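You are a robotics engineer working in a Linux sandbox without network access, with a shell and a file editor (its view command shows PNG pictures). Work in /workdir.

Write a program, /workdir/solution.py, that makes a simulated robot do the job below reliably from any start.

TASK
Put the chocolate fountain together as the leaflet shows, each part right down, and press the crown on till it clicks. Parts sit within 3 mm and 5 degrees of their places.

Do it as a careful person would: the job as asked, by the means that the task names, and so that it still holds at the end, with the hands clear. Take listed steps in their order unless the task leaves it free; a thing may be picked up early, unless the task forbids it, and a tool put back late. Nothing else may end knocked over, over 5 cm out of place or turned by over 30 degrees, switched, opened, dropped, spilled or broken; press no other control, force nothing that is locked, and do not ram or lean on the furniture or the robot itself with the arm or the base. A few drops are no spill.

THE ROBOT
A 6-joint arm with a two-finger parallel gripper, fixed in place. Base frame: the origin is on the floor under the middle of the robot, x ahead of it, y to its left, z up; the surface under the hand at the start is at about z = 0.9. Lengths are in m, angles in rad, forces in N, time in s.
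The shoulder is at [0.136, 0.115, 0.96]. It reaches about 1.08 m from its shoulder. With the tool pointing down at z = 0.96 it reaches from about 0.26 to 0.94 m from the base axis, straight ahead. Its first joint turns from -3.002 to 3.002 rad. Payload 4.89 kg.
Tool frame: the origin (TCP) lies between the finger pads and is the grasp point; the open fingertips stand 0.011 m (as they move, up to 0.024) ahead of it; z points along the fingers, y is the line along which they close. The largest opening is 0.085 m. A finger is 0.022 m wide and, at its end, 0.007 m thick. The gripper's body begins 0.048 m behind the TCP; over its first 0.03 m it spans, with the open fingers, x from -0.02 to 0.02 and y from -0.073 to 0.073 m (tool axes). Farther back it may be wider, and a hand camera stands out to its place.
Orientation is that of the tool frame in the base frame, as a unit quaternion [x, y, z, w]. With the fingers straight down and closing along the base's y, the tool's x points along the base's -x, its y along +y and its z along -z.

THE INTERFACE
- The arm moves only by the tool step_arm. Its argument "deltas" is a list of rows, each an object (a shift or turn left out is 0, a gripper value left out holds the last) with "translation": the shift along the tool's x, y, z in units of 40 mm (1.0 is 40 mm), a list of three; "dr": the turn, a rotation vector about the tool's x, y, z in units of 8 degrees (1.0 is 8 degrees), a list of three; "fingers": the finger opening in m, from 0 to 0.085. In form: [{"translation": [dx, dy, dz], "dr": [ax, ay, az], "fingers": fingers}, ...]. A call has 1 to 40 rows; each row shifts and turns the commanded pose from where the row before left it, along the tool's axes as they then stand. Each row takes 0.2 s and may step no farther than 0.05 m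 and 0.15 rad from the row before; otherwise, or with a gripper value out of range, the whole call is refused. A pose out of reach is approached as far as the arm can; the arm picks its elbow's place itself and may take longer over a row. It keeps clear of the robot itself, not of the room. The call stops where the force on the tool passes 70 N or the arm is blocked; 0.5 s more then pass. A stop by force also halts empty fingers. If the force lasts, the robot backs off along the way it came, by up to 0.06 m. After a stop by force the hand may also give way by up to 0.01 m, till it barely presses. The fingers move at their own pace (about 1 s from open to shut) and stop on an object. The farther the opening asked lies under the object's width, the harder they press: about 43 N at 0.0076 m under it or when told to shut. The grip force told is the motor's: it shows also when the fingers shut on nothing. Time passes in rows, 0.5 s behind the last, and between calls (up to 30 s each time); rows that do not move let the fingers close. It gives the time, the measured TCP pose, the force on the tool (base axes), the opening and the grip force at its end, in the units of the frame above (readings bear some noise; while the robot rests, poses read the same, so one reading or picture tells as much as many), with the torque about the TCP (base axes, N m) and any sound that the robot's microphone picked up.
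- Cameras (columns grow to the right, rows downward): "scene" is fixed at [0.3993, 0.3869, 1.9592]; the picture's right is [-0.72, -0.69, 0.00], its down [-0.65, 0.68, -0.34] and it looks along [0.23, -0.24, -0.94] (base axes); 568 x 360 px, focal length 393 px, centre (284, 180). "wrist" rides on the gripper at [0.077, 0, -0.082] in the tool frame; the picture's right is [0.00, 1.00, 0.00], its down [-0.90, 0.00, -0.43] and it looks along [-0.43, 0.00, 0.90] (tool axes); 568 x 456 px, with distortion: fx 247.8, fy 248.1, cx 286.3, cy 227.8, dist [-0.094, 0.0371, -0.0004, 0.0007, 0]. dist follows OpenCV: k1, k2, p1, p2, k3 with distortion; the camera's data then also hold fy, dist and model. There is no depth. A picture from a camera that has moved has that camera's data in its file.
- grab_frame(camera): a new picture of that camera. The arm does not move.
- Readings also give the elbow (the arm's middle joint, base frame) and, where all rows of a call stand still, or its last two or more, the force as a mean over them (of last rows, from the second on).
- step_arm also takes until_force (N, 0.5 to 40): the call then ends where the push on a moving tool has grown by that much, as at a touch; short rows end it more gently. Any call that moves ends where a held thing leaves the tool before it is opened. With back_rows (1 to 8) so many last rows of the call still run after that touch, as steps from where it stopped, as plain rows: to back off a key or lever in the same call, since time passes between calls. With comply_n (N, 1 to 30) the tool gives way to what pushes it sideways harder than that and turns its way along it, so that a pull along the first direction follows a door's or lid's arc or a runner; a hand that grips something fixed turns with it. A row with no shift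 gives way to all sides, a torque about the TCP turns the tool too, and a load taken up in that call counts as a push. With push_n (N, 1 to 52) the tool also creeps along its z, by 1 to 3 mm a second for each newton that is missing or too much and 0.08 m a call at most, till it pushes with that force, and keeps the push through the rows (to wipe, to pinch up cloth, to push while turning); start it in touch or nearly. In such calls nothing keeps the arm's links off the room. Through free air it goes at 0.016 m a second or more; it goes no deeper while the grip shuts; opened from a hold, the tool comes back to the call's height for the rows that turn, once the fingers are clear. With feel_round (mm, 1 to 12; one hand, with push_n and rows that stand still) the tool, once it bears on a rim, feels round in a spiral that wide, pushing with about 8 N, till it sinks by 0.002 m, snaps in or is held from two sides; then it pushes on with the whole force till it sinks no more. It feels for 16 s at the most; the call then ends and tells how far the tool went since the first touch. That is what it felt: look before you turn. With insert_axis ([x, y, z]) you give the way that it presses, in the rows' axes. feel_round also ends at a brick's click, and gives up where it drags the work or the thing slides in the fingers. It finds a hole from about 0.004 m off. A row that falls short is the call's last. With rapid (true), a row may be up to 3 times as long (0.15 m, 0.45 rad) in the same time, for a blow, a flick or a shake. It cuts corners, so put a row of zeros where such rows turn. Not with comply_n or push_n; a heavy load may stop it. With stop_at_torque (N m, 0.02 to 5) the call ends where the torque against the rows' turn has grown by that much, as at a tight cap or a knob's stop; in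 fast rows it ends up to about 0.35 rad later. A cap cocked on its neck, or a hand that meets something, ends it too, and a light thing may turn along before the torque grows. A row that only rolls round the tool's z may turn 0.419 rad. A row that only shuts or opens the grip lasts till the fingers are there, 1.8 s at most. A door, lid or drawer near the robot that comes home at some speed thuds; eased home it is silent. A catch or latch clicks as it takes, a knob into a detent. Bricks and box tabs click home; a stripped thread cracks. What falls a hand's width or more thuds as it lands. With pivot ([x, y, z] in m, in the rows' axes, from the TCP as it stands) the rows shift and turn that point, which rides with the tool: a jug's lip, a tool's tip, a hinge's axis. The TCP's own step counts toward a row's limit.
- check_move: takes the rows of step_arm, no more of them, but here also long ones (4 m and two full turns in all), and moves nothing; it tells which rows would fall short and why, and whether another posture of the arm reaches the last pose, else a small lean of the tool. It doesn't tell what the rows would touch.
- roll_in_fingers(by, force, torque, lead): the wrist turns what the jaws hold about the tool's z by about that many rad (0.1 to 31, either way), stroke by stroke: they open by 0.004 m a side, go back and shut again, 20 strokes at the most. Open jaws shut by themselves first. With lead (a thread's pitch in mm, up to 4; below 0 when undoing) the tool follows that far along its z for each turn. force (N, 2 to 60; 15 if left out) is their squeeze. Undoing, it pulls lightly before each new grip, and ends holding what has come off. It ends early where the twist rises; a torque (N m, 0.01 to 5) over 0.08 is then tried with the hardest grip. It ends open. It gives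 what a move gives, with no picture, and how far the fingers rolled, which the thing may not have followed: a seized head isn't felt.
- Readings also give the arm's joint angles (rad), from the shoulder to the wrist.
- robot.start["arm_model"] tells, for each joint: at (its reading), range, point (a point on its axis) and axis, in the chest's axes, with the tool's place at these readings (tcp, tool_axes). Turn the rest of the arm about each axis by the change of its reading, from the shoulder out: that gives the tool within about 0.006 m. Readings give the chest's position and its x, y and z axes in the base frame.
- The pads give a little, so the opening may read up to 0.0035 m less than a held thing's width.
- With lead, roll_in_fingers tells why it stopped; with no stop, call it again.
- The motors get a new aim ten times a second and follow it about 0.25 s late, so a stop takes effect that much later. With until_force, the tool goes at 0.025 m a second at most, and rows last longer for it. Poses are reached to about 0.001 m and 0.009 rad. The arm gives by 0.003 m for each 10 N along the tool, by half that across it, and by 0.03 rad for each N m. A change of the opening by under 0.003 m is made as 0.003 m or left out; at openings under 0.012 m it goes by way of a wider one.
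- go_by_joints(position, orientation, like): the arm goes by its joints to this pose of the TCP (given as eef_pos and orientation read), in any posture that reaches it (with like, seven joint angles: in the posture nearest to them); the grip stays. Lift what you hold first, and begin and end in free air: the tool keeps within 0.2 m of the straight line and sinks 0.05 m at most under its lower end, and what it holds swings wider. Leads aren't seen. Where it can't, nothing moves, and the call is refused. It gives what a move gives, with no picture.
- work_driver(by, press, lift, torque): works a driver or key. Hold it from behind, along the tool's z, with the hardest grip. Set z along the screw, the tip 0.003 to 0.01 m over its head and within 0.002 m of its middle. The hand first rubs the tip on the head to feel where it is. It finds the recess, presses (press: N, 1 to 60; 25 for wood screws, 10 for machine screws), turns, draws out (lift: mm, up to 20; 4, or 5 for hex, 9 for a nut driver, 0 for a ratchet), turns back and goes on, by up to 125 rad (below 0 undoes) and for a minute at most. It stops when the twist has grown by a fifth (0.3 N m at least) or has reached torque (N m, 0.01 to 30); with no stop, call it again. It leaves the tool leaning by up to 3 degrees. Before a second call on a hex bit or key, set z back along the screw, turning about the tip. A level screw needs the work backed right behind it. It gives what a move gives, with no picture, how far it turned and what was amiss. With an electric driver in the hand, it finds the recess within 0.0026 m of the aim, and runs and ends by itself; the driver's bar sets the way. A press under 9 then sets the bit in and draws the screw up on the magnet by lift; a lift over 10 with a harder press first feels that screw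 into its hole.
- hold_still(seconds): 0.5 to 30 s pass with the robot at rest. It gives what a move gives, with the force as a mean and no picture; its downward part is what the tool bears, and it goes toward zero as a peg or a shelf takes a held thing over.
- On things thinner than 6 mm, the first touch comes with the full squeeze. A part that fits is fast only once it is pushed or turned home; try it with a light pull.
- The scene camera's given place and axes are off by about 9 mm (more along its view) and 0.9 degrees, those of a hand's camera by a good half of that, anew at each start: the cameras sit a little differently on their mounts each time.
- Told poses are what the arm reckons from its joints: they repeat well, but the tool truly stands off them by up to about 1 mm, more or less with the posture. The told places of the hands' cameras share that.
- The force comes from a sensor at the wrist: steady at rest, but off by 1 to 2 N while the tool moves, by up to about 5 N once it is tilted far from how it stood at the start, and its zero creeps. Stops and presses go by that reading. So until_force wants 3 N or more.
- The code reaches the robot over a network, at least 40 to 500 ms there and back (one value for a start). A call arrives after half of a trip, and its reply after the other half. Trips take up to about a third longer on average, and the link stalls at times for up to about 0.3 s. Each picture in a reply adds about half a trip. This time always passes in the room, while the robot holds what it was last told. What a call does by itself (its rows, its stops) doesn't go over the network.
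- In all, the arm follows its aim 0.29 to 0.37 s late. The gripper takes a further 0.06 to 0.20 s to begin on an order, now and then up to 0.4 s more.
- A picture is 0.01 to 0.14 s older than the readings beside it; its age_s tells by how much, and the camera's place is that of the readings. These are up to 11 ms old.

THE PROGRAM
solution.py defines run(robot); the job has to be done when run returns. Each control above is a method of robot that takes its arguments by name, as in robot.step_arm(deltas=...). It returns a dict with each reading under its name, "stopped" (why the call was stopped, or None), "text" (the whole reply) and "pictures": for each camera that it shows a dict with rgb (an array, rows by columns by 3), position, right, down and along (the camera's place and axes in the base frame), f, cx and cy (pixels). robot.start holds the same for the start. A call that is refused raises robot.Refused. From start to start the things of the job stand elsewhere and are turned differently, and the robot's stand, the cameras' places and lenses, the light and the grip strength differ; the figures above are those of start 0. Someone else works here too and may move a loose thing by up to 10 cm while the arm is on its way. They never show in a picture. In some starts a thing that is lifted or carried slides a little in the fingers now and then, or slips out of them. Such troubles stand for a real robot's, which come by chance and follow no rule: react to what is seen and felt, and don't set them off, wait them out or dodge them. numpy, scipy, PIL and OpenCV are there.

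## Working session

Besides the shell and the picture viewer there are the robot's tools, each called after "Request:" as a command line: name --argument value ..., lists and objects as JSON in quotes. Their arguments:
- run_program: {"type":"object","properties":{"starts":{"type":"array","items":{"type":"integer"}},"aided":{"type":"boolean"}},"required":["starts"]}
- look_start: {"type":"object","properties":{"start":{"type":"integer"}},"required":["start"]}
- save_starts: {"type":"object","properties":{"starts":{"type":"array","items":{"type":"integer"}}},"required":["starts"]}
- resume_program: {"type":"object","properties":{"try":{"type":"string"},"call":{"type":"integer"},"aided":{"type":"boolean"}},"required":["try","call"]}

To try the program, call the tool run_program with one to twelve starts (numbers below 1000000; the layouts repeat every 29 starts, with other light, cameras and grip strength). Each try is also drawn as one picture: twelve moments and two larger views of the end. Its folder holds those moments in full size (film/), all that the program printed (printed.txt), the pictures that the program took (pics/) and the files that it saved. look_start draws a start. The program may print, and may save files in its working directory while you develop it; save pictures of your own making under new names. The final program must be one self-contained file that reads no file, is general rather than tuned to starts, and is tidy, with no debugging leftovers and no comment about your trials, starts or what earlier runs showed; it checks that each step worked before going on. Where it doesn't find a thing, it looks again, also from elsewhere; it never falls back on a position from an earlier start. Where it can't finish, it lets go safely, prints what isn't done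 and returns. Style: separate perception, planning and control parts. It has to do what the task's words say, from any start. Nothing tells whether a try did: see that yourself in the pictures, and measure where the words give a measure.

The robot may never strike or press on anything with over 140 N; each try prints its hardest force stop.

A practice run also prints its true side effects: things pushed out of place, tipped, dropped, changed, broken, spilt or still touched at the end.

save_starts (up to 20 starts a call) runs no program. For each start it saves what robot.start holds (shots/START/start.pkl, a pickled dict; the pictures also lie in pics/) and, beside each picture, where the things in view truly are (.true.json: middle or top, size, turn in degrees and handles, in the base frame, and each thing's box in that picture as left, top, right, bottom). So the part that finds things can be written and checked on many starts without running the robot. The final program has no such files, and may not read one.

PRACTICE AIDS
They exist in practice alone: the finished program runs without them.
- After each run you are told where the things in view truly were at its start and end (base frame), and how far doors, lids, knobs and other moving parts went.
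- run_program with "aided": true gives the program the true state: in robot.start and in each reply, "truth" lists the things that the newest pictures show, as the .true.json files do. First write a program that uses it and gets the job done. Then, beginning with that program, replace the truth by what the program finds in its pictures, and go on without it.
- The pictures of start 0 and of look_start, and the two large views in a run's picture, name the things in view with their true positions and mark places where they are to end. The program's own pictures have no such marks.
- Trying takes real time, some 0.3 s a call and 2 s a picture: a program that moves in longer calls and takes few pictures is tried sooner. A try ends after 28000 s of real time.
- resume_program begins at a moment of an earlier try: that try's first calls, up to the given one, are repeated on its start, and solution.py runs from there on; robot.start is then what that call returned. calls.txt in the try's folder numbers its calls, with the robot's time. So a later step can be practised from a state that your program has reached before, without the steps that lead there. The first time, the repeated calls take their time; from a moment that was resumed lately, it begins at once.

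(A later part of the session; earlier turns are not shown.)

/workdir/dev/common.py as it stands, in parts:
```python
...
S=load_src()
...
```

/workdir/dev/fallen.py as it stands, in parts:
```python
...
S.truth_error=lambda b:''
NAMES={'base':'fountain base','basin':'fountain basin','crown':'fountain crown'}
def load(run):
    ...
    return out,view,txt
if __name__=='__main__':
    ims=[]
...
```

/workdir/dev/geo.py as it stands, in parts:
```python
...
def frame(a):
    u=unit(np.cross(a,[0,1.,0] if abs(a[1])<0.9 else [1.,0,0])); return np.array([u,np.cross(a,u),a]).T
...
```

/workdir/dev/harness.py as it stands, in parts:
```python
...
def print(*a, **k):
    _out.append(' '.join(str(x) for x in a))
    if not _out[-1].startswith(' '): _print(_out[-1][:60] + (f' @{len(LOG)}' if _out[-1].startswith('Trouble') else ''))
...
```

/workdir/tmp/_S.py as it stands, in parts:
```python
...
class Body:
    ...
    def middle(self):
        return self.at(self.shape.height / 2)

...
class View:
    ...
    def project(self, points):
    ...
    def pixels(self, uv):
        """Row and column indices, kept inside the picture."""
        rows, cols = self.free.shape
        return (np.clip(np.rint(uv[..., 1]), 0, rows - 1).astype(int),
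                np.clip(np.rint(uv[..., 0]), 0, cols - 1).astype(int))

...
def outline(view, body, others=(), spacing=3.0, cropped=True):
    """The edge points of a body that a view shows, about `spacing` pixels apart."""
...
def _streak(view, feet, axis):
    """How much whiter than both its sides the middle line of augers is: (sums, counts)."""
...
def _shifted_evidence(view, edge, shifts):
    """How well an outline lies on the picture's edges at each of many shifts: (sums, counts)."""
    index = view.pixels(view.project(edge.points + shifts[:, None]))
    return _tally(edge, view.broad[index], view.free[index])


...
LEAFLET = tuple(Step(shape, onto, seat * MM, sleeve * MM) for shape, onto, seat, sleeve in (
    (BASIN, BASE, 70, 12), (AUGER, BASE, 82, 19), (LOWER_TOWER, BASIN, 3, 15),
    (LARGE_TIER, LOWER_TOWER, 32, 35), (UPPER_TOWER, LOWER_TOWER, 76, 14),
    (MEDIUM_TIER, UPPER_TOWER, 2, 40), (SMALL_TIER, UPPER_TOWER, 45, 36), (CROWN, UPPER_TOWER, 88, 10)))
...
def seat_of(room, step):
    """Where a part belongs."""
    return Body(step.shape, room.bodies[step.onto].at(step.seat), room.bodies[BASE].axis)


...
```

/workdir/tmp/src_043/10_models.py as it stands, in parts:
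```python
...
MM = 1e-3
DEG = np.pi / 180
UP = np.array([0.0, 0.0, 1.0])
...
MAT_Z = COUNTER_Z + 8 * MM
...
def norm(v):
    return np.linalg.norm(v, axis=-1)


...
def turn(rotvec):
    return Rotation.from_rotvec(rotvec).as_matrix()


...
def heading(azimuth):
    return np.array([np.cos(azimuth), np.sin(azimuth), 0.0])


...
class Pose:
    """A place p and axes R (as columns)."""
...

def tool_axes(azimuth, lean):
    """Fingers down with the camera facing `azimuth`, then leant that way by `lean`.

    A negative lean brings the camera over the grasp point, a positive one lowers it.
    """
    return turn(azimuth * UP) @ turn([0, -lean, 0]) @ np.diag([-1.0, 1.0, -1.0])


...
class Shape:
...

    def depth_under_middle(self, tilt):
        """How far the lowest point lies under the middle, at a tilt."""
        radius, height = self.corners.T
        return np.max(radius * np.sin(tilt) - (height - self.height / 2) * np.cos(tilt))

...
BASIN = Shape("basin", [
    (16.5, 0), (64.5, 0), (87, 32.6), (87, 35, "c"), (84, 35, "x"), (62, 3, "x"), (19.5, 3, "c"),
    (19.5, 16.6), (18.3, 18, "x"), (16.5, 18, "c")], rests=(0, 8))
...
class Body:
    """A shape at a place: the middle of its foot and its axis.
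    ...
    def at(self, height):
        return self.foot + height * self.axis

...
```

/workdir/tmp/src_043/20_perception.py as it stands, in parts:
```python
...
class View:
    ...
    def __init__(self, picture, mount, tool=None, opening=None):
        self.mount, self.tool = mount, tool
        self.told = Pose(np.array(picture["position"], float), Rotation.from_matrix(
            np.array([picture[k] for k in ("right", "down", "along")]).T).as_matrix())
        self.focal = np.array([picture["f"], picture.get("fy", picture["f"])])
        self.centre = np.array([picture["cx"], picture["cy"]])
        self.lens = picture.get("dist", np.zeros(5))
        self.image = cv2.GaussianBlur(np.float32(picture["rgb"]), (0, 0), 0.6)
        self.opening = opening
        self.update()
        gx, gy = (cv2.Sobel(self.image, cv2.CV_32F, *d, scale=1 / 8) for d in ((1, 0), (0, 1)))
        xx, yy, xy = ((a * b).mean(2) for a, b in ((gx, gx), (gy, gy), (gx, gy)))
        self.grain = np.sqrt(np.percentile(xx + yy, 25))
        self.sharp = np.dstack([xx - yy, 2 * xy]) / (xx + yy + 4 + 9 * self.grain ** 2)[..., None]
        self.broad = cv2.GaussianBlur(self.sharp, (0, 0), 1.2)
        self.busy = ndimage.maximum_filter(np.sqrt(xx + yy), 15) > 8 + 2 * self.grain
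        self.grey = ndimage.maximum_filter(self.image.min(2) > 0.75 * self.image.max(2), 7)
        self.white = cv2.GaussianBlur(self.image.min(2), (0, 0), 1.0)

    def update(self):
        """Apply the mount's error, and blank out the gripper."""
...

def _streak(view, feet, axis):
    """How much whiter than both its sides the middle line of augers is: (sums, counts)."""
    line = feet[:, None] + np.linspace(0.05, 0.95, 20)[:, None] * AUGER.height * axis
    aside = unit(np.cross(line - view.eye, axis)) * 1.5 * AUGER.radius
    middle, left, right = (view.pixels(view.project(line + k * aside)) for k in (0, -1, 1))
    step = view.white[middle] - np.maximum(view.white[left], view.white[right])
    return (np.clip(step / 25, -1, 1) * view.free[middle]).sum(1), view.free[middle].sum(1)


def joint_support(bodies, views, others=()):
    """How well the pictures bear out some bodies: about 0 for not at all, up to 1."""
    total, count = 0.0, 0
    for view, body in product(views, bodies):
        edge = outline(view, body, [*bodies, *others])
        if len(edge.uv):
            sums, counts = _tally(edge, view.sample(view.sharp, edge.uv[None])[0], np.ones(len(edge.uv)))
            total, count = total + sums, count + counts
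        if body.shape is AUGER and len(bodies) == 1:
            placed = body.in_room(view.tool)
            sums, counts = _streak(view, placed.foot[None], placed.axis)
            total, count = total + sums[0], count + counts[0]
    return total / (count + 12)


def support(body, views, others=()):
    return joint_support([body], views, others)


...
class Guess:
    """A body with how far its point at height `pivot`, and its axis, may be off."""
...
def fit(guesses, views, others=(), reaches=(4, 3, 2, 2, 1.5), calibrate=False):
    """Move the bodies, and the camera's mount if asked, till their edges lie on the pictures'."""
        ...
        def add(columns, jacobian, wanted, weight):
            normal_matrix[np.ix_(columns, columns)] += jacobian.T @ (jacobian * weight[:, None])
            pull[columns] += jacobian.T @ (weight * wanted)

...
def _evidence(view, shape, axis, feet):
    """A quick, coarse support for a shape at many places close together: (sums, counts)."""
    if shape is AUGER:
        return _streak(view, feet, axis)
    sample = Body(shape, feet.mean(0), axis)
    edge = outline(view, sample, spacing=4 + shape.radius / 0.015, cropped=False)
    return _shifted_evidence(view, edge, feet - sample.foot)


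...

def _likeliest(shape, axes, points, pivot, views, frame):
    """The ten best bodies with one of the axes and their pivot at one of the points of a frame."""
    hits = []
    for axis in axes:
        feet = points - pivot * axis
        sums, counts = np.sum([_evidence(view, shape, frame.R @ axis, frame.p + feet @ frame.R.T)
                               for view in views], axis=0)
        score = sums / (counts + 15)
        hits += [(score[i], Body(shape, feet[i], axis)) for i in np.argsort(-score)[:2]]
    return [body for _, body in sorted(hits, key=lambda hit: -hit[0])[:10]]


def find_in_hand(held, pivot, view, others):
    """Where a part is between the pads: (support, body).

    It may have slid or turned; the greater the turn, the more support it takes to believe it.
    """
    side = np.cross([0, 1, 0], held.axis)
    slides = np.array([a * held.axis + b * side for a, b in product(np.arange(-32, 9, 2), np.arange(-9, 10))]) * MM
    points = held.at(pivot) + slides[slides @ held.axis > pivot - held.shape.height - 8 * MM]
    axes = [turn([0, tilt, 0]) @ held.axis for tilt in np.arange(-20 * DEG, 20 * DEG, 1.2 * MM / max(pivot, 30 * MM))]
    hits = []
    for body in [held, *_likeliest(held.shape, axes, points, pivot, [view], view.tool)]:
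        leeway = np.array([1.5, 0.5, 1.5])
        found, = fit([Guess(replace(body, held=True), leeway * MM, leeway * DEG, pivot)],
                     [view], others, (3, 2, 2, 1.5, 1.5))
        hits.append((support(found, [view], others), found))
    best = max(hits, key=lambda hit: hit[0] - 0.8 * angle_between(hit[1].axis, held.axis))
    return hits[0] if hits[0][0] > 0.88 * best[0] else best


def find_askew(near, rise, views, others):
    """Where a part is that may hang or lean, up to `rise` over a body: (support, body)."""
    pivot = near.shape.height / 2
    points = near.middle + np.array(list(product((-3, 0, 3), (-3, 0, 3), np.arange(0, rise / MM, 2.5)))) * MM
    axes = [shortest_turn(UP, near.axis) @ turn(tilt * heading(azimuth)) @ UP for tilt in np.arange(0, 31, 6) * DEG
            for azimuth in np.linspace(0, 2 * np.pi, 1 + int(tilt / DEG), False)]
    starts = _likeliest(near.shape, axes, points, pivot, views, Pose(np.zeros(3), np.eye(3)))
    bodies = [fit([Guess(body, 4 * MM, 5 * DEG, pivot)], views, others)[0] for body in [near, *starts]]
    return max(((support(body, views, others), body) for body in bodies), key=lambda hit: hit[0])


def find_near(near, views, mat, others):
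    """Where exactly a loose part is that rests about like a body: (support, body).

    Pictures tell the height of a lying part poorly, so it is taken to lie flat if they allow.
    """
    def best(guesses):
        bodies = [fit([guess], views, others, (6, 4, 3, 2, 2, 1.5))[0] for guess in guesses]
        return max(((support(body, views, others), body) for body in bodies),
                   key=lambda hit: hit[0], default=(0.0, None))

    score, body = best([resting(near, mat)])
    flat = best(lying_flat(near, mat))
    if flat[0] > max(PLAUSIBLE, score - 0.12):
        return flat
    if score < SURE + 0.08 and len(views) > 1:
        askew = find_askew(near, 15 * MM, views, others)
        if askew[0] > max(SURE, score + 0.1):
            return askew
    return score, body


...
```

View /workdir/tmp/m.png

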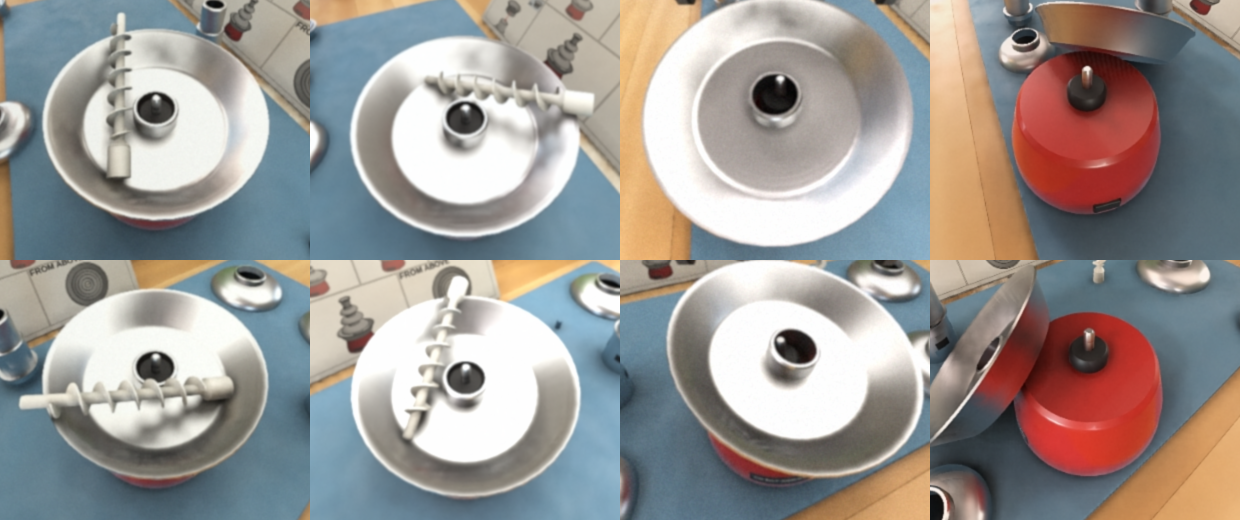

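```bash
cd /workdir; python3 - <<'EOF'
p='src/20_perception.py'; s=open(p).read()
new='''def _skyline(stack):
    """How high the stack is at each millimetre from its axis."""
    heights = np.full(400, MAT_Z)
    for body in stack:
        radius, height = body.shape.profile(0.4 * MM).T
        np.maximum.at(heights, np.int32(radius / MM), body.foot[2] + height)
    return heights


def _perches(shape, stack, step):
    """Where a shape can rest on or against the stack: rows of (tilt, its middle as x, y, z).

    The axis leans toward x, and x and y are from the stack's axis.
    """
    points = np.array([r * heading(t) + (h - shape.height / 2) * UP for r, h in shape.profile(8 * MM)
                       for t in np.linspace(0, 2 * np.pi, 4 + int(r / (1.5 * MM)), False)])
    reach = BASIN.radius + max(shape.radius, shape.height / 2) / 2
    spots = np.array([spot for spot in product(np.arange(-reach, reach, 4 * MM), repeat=2) if norm(spot) < reach])
    tilts, skyline = np.linspace(0, np.pi, 1 + int(np.pi / step)), _skyline(stack)
    heights = np.array([(skyline[np.int32(norm(spots[:, None] + turned[:, :2]) / MM)] - turned[:, 2]).max(1)
                        for turned in (points @ turn([0, -tilt, 0]) for tilt in tilts)])
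    tilt, spot = np.nonzero(heights <= ndimage.minimum_filter1d(heights, 3, axis=0, mode="mirror") + 0.2 * MM)
    return np.c_[tilts[tilt], spots[spot], heights[tilt, spot]]


def find_fallen(shape, stack, views, others):
    """Where a part is that has fallen onto the stack or leans against it: (support, body)."""
    step = 7 * MM / max(shape.radius, shape.height / 2, 40 * MM)
    perches, hits = _perches(shape, stack, step), []
    print('perches', len(perches))  # dbg
    for tilt in np.unique(perches[:, 0]):
        for azimuth in np.linspace(0, 2 * np.pi, 1 + int(2 * np.pi * np.sin(tilt) / step), False):
            axis = np.sin(tilt) * heading(azimuth) + np.cos(tilt) * UP
            middles = perches[perches[:, 0] == tilt, 1:] @ turn(-azimuth * UP) + stack[0].foot * [1, 1, 0]
            hits += _best_places(shape, axis, middles - axis * shape.height / 2, views, ROOM_FRAME)
    starts = [body for _, body in sorted(hits, key=lambda hit: -hit[0])[:40]]
    bodies = [fit([Guess(body, 6 * MM, 8 * DEG, shape.height / 2)], views, others, (4, 3, 3, 2, 2, 1.5))[0]
              for body in starts]
    find_fallen.all = [(support(body, views, others), body, a) for body, a in zip(bodies, starts)]  # dbg
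    return max(((support(body, views, others), body) for body in bodies), key=lambda hit: hit[0])


def find_near('''
s=s.replace('def find_near(',new,1)
old=s[s.index('def _likeliest('):s.index('def find_in_hand(')]
s=s.replace(old,'''def _best_places(shape, axis, feet, views, frame):
    """The best two of some places, given in a frame, for a shape with its axis one way: (score, body)."""
    sums, counts = np.sum([_evidence(view, shape, frame.R @ axis, frame.p + feet @ frame.R.T)
                           for view in views], axis=0)
    score = sums / (counts + 15)
    return [(score[i], Body(shape, feet[i], axis)) for i in np.argsort(-score)[:2]]


def _likeliest(shape, axes, points, pivot, views, frame):
    """The ten best bodies with one of the axes and their pivot at one of the points of a frame."""
    hits = [hit for axis in axes for hit in _best_places(shape, axis, points - pivot * axis, views, frame)]
    return [body for _, body in sorted(hits, key=lambda hit: -hit[0])[:10]]


''')
s=s.replace('views, Pose(np.zeros(3), np.eye(3)))','views, ROOM_FRAME)')
open(p,'w').write(s)
p='src/10_models.py'; s=open(p).read()
s=s.replace('''def tool_axes(''','''ROOM_FRAME = Pose(np.zeros(3), np.eye(3))


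def tool_axes(''',1)
s=s.replace('''    def depth_under_middle(''','''    def profile(self, spacing):
        """Points (radius, height) along the profile."""
        return np.concatenate([corner + np.linspace(0, 1, 1 + int(norm(run) / spacing), False)[:, None] * run
                               for corner, run in zip(self.corners, self.runs)])

    def depth_under_middle(''',1)
open(p,'w').write(s)
EOF
cd dev; cat > u_fallen.py <<'EOF'
from fallen import *
import time
CASES={'1':('044_start1',60,S.AUGER,1),'6':('044_start6',54,S.AUGER,1),'7':('044_start7',32,S.BASIN,0),'10':('044_start10',32,S.BASIN,0)}
def case(key):
    run,c,shape,n=CASES[key]
    out,view,txt=load(run)
    cs=[k for k in out if k>c]
    truth={t['name']:t for k in cs[:8][::-1] for t in out[k][3]}
    base=S.Body(S.BASE,np.append(truth['fountain base']['centre'][:2],S.MAT_Z),S.UP)
    room=types.SimpleNamespace(bodies={S.BASE:base})
    for st in S.LEAFLET[:n]: room.bodies[st.shape]=S.seat_of(room,st)
    return shape,list(room.bodies.values()),[view(k) for k in cs[:7]],truth[NAMES.get(shape.name,shape.name)]
if __name__=='__main__':
  for key in sys.argv[2:]:
    shape,stack,views,t=case(key)
    views=eval(sys.argv[1])
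    t0=time.time(); s,b=S.find_fallen(shape,stack,views,stack)
    print(key,round(time.time()-t0),'s',round(s,2),(b.middle-t['centre'])*1e3,round(b.tilt/S.DEG),t['tilt'])
    print('   ',[(round(s,2),round(S.norm(b.middle-t['centre'])*1e3),round(b.tilt/S.DEG)) for s,b,a in sorted(S.find_fallen.all,key=lambda h:-h[0])[:40:4]].__repr__().replace('np.float64',''))
EOF
(python3 u_fallen.py "views[:2]" 1 7 > ../tmp/a.txt 2>&1 &); python3 u_fallen.py "views[:2]" 6 10; sleep 15; cat ../tmp/a.txt
```

```text
perches 12877
6 5 s 0.51 [ 87.5  -28.92 -34.98] 138 105
    [((0.51), 99, 138), ((0.36), 148, 57), ((0.32), 70, 127), ((0.29), 71, 49), ((0.27), 70, 48), ((0.26), 75, 120), ((0.25), 147, 128), ((0.22), 63, 53), ((0.21), 150, 127), ((0.14), 65, 138)]
perches 13131
10 19 s 0.62 [ 2.1  -0.72  0.02] 46 45
    [((0.62), 2, 46), ((0.52), 4, 44), ((0.28), 100, 149), ((0.27), 106, 146), ((0.26), 100, 149), ((0.26), 102, 143), ((0.25), 107, 147), ((0.25), 98, 151), ((0.24), 98, 148), ((0.23), 100, 150)]
perches 12877
1 5 s 0.37 [  45.89 -111.41   11.95] 88 75
    [((0.37), 121, 88), ((0.29), 102, 58), ((0.25), 102, 44), ((0.23), 91, 139), ((0.22), 101, 127), ((0.19), 97, 52), ((0.17), 47, 67), ((0.15), 63, 131), ((0.11), 42, 106), ((0.08), 69, 46)]
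perches 13131
7 21 s 0.82 [ 1.18  1.25 -0.13] 11 12
    [((0.82), 2, 11), ((0.63), 4, 10), ((0.5), 3, 13), ((0.42), 4, 147), ((0.41), 3, 13), ((0.39), 9, 7), ((0.37), 3, 12), ((0.36), 13, 149), ((0.34), 21, 178), ((0.33), 8, 9)]
```

```bash
cd /workdir/dev; cat > u_fallen2.py <<'EOF'
from u_fallen import *
AUGER,unit=S.AUGER,S.unit
def streak(mode):
    def f(view,feet,axis):
        line = feet[:, None] + np.linspace(0.05, 0.95, 20)[:, None] * AUGER.height * axis
        aside = unit(np.cross(line - view.eye, axis)) * 1.5 * AUGER.radius
        idx = [view.pixels(view.project(line + k * aside)) for k in (0, -1, 1)]
        m,l,r=(view.white[i] for i in idx)
        step=m-np.maximum(l,r)
        if mode==1: step=np.where(np.minimum(l,r)>160,np.maximum(step,np.minimum(l,r)-m),step)
        if mode==2:
            if not hasattr(view,'rough'):
                g=np.hypot(*(cv2.Sobel(view.image.mean(2),cv2.CV_32F,*d,scale=1/8) for d in((1,0),(0,1)))); view.rough=cv2.GaussianBlur(np.minimum(g,12),(0,0),2.5)
            m,l,r=(view.rough[i] for i in idx); step=(m-np.maximum(l,r))*8
        if mode==3: step=np.maximum(step,np.minimum(l,r)-m)
        return (np.clip(step / 25, -1, 1) * view.free[idx[0]]).sum(1), view.free[idx[0]].sum(1)
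    return f
def evid(both):
    def f(view,shape,axis,feet):
        a=np.array(S._streak(view,feet,axis))
        if both:
            sample = S.Body(shape, feet.mean(0), axis)
            edge = S.outline(view, sample, spacing=4, cropped=False)
            if len(edge.uv): a=a+S._shifted_evidence(view, edge, feet - sample.foot)
        return a
    return f
key=sys.argv[1]; shape,stack,views,t=case(key)
for mode in (1,2,3):
  for both in (0,1):
    for vs in (views[:2],views):
      S._streak=streak(mode); S._evidence=evid(both); S.print=lambda *a:None
      s,b=S.find_fallen(shape,stack,vs,stack)
      print(key,mode,both,len(vs),[(float(round(s,2)),round(S.norm(b.middle-t['centre'])*1e3),round(b.tilt/S.DEG)) for s,b,a in sorted(S.find_fallen.all,key=lambda h:-h[0])[:20:4]],flush=True)
EOF
(python3 u_fallen2.py 1 > ../tmp/a.txt 2>&1 &); python3 u_fallen2.py 6; sleep 15; cat ../tmp/a.txt
```

```text
6 1 0 2 [(0.5, 96, 138), (0.35, 145, 58), (0.3, 93, 42), (0.28, 75, 120), (0.26, 70, 48)]
6 1 0 7 [(0.51, 89, 138), (0.42, 97, 139), (0.3, 71, 136), (0.26, 97, 38), (0.25, 98, 42)]
6 1 1 2 [(0.51, 99, 138), (0.43, 97, 137), (0.36, 80, 49), (0.35, 100, 143), (0.34, 70, 127)]
6 1 1 7 [(0.51, 89, 138), (0.46, 85, 139), (0.42, 97, 139), (0.3, 73, 138), (0.29, 102, 143)]
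6 2 0 2 [(0.36, 147, 58), (0.29, 70, 41), (0.28, 72, 36), (0.25, 112, 52), (0.23, 153, 127)]
6 2 0 7 [(0.22, 59, 138), (0.18, 66, 41), (0.15, 72, 116), (0.14, 63, 42), (0.13, 28, 77)]
6 2 1 2 [(0.47, 1, 105), (0.34, 8, 100), (0.3, 84, 43), (0.28, 72, 36), (0.26, 90, 161)]
6 2 1 7 [(0.42, 1, 105), (0.34, 3, 106), (0.25, 8, 103), (0.2, 8, 80), (0.17, 75, 68)]
6 3 0 2 [(0.42, 147, 58), (0.41, 148, 57), (0.36, 71, 41), (0.35, 69, 43), (0.32, 68, 47)]
6 3 0 7 [(0.46, 85, 139), (0.33, 71, 136), (0.3, 73, 64), (0.29, 79, 47), (0.27, 65, 40)]
6 3 1 2 [(0.51, 99, 138), (0.42, 97, 144), (0.41, 78, 128), (0.39, 99, 143), (0.38, 99, 144)]
6 3 1 7 [(0.51, 89, 138), (0.46, 85, 139), (0.4, 94, 139), (0.33, 80, 111), (0.32, 74, 42)]
1 1 0 2 [(0.4, 106, 37), (0.33, 102, 35), (0.3, 104, 37), (0.25, 96, 38), (0.22, 156, 58)]
1 1 0 7 [(0.33, 103, 36), (0.27, 107, 35), (0.22, 111, 142), (0.19, 65, 43), (0.18, 65, 138)]
1 1 1 2 [(0.4, 106, 37), (0.36, 104, 38), (0.34, 123, 86), (0.33, 120, 83), (0.31, 60, 136)]
1 1 1 7 [(0.43, 1, 75), (0.3, 106, 142), (0.25, 108, 142), (0.22, 111, 142), (0.19, 114, 96)]
1 2 0 2 [(0.47, 2, 76), (0.3, 125, 42), (0.28, 82, 58), (0.25, 98, 54), (0.24, 100, 122)]
1 2 0 7 [(0.48, 2, 76), (0.31, 97, 52), (0.25, 113, 41), (0.21, 7, 72), (0.19, 90, 127)]
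1 2 1 2 [(0.53, 1, 75), (0.38, 7, 80), (0.34, 5, 101), (0.32, 3, 105), (0.29, 129, 132)]
1 2 1 7 [(0.54, 1, 75), (0.43, 5, 79), (0.37, 12, 83), (0.33, 2, 104), (0.31, 97, 52)]
1 3 0 2 [(0.41, 106, 37), (0.38, 104, 38), (0.3, 55, 138), (0.29, 91, 39), (0.27, 103, 133)]
1 3 0 7 [(0.34, 103, 36), (0.29, 67, 39), (0.25, 111, 142), (0.24, 112, 37), (0.23, 92, 35)]
1 3 1 2 [(0.42, 121, 88), (0.4, 125, 91), (0.39, 97, 37), (0.38, 122, 80), (0.36, 123, 79)]
1 3 1 7 [(0.39, 111, 37), (0.31, 106, 142), (0.3, 15, 84), (0.28, 34, 89), (0.27, 109, 139)]
```

```bash
cd /workdir; python3 - <<'EOF'
p='src/20_perception.py'; s=open(p).read()
def rep(a,b,n=1):
    global s
    assert s.count(a)==n,(a,s.count(a))
    s=s.replace(a,b)
rep('''        self.white = cv2.GaussianBlur(self.image.min(2), (0, 0), 1.0)
''','''        self.white = cv2.GaussianBlur(self.image.min(2), (0, 0), 1.0)
        self.rough = cv2.GaussianBlur(np.minimum(np.sqrt(xx + yy), 12), (0, 0), 2.0)
''')
old=s[s.index('def _streak('):s.index('def joint_support(')]
rep(old,'''def _lies_high(feet, axis):
    """Whether augers neither stand nor lie on the mat or the counter."""
    return abs(axis[2]) < np.cos(25 * DEG) and feet[:, 2].mean() + axis[2] * AUGER.height / 2 > MAT_Z + 25 * MM


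def _streak(view, feet, axis):
    """How much the middle of augers stands out from both their sides: (sums, counts).

    An auger is whiter than the mat, and rougher than the basin that it may have fallen into.
    """
    line = feet[:, None] + np.linspace(0.05, 0.95, 20)[:, None] * AUGER.height * axis
    aside = unit(np.cross(line - view.eye, axis)) * AUGER.radius
    image, core, clear = (view.rough, (-0.4, 0.4), 3) if _lies_high(feet, axis) else (view.white, (0,), 25)
    left, right, *middle = (view.pixels(view.project(line + k * aside)) for k in (-1.5, 1.5, *core))
    step = np.mean([image[index] for index in middle], axis=0) - np.maximum(image[left], image[right])
    return (np.clip(step / clear, -1, 1) * view.free[middle[0]]).sum(1), view.free[middle[0]].sum(1)


''')
rep('''    if shape is AUGER:
        return _streak(view, feet, axis)
    sample = Body(shape, feet.mean(0), axis)
    edge = outline(view, sample, spacing=4 + shape.radius / 0.015, cropped=False)
    return _shifted_evidence(view, edge, feet - sample.foot)
''','''    if shape is AUGER and not _lies_high(feet, axis):
        return _streak(view, feet, axis)
    sample = Body(shape, feet.mean(0), axis)
    edge = outline(view, sample, spacing=4 + shape.radius / 0.015, cropped=False)
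    return np.add(_shifted_evidence(view, edge, feet - sample.foot), _streak(view, feet, axis) if shape is AUGER else 0)
''')
open(p,'w').write(s)
EOF
cd dev; (python3 u_fallen.py "views[:2]" 1 6 > ../tmp/a.txt 2>&1 &); python3 u_fallen.py "views[:7]" 1 6; cat ../tmp/a.txt
```

```text
perches 12877
1 35 s 0.55 [-0.58 -0.7  -1.06] 75 75
    [((0.55), 1, 75), ((0.39), 7, 80), ((0.29), 100, 48), ((0.26), 2, 105), ((0.22), 99, 128), ((0.21), 126, 53), ((0.2), 88, 127), ((0.17), 88, 128), ((0.15), 95, 136), ((0.15), 125, 136)]
perches 12877
6 32 s 0.39 [ 0.2  -0.17 -1.01] 105 105
    [((0.39), 1, 105), ((0.28), 6, 102), ((0.24), 67, 42), ((0.21), 90, 42), ((0.18), 73, 43), ((0.18), 63, 48), ((0.16), 76, 53), ((0.15), 76, 54), ((0.12), 68, 52), ((0.07), 84, 139)]
perches 12877
1 12 s 0.57 [-0.62 -0.64 -1.08] 75 75
    [((0.57), 1, 75), ((0.34), 123, 128), ((0.32), 119, 48), ((0.28), 125, 42), ((0.26), 118, 138), ((0.25), 89, 138), ((0.23), 156, 58), ((0.21), 113, 132), ((0.18), 50, 22), ((0.1), 116, 128)]
perches 12877
6 12 s 0.48 [ 0.05 -0.13 -1.05] 105 105
    [((0.48), 1, 105), ((0.3), 98, 147), ((0.27), 113, 48), ((0.24), 130, 36), ((0.22), 82, 164), ((0.17), 81, 16), ((0.16), 74, 142), ((0.14), 69, 148), ((0.07), 117, 11), ((0.02), 169, 90)]
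```

```bash
cd /workdir; ls; ls src dev tmp | head -150; cat build.sh; wc -l src/*
```

```text
build.sh
dev
lib0.py
pics
runs
shots
solution.py
src
start0
tmp
dev:
auger_check.py
common.py
dims.py
dry.py
dry1.py
dry2.py
dry3.py
dry_aug.py
dry_trace.py
dry_why.py
fallen.py
geo.py
harness.py
logs.py
offs.py
offs_pic.py
probe.py
r208.py
shapes0.py
slips.py
t1.py
t10.py
t11.py
t12.py
t13.py
t14.py
t15.py
t16.py
t17.py
t18.py
t19.py
t2.py
t20.py
t3.py
t4.py
t5.py
t6.py
t7.py
t8.py
t9.py
u253.py
u253b.py
u253c.py
u_fallen.py
u_fallen2.py
u_lying.py
u_lying2.py
u_lying3.py
x_drop.py
x_flip.py
x_hang.py
x_jolt.py
x_level.py
x_over.py

src:
10_models.py
20_perception.py
30_planning.py
40_control.py
50_task.py

tmp:
_S.py
a.png
a.txt
a1.txt
a2.txt
auger_check.png
b.png
c.png
chk.py
d1.txt
d2.txt
dm.py
dry_a.txt
dry_b.txt
ends_unaided.png
f0.png
f1.png
f2.png
lying.pkl
lying.txt
m.png
m0.png
mont.py
o1
o2
rect.py
rect2.py
s154.png
sec.sh
solution_031.py
solution_040.py
src_010
src_013
src_019
src_022
src_025
src_026
src_030
src_031
src_040
src_043
tab.py
#!/bin/bash
cd /workdir
if [ "$1" = final ]; then cat src/*.py | grep -v '# dbg$' > solution.py; else cat src/*.py dev/harness.py $1 > solution.py; fi
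python3 -m py_compile solution.py && rm -rf __pycache__
   296 src/10_models.py
   590 src/20_perception.py
   560 src/30_planning.py
   110 src/40_control.py
   617 src/50_task.py
  2173 total
```

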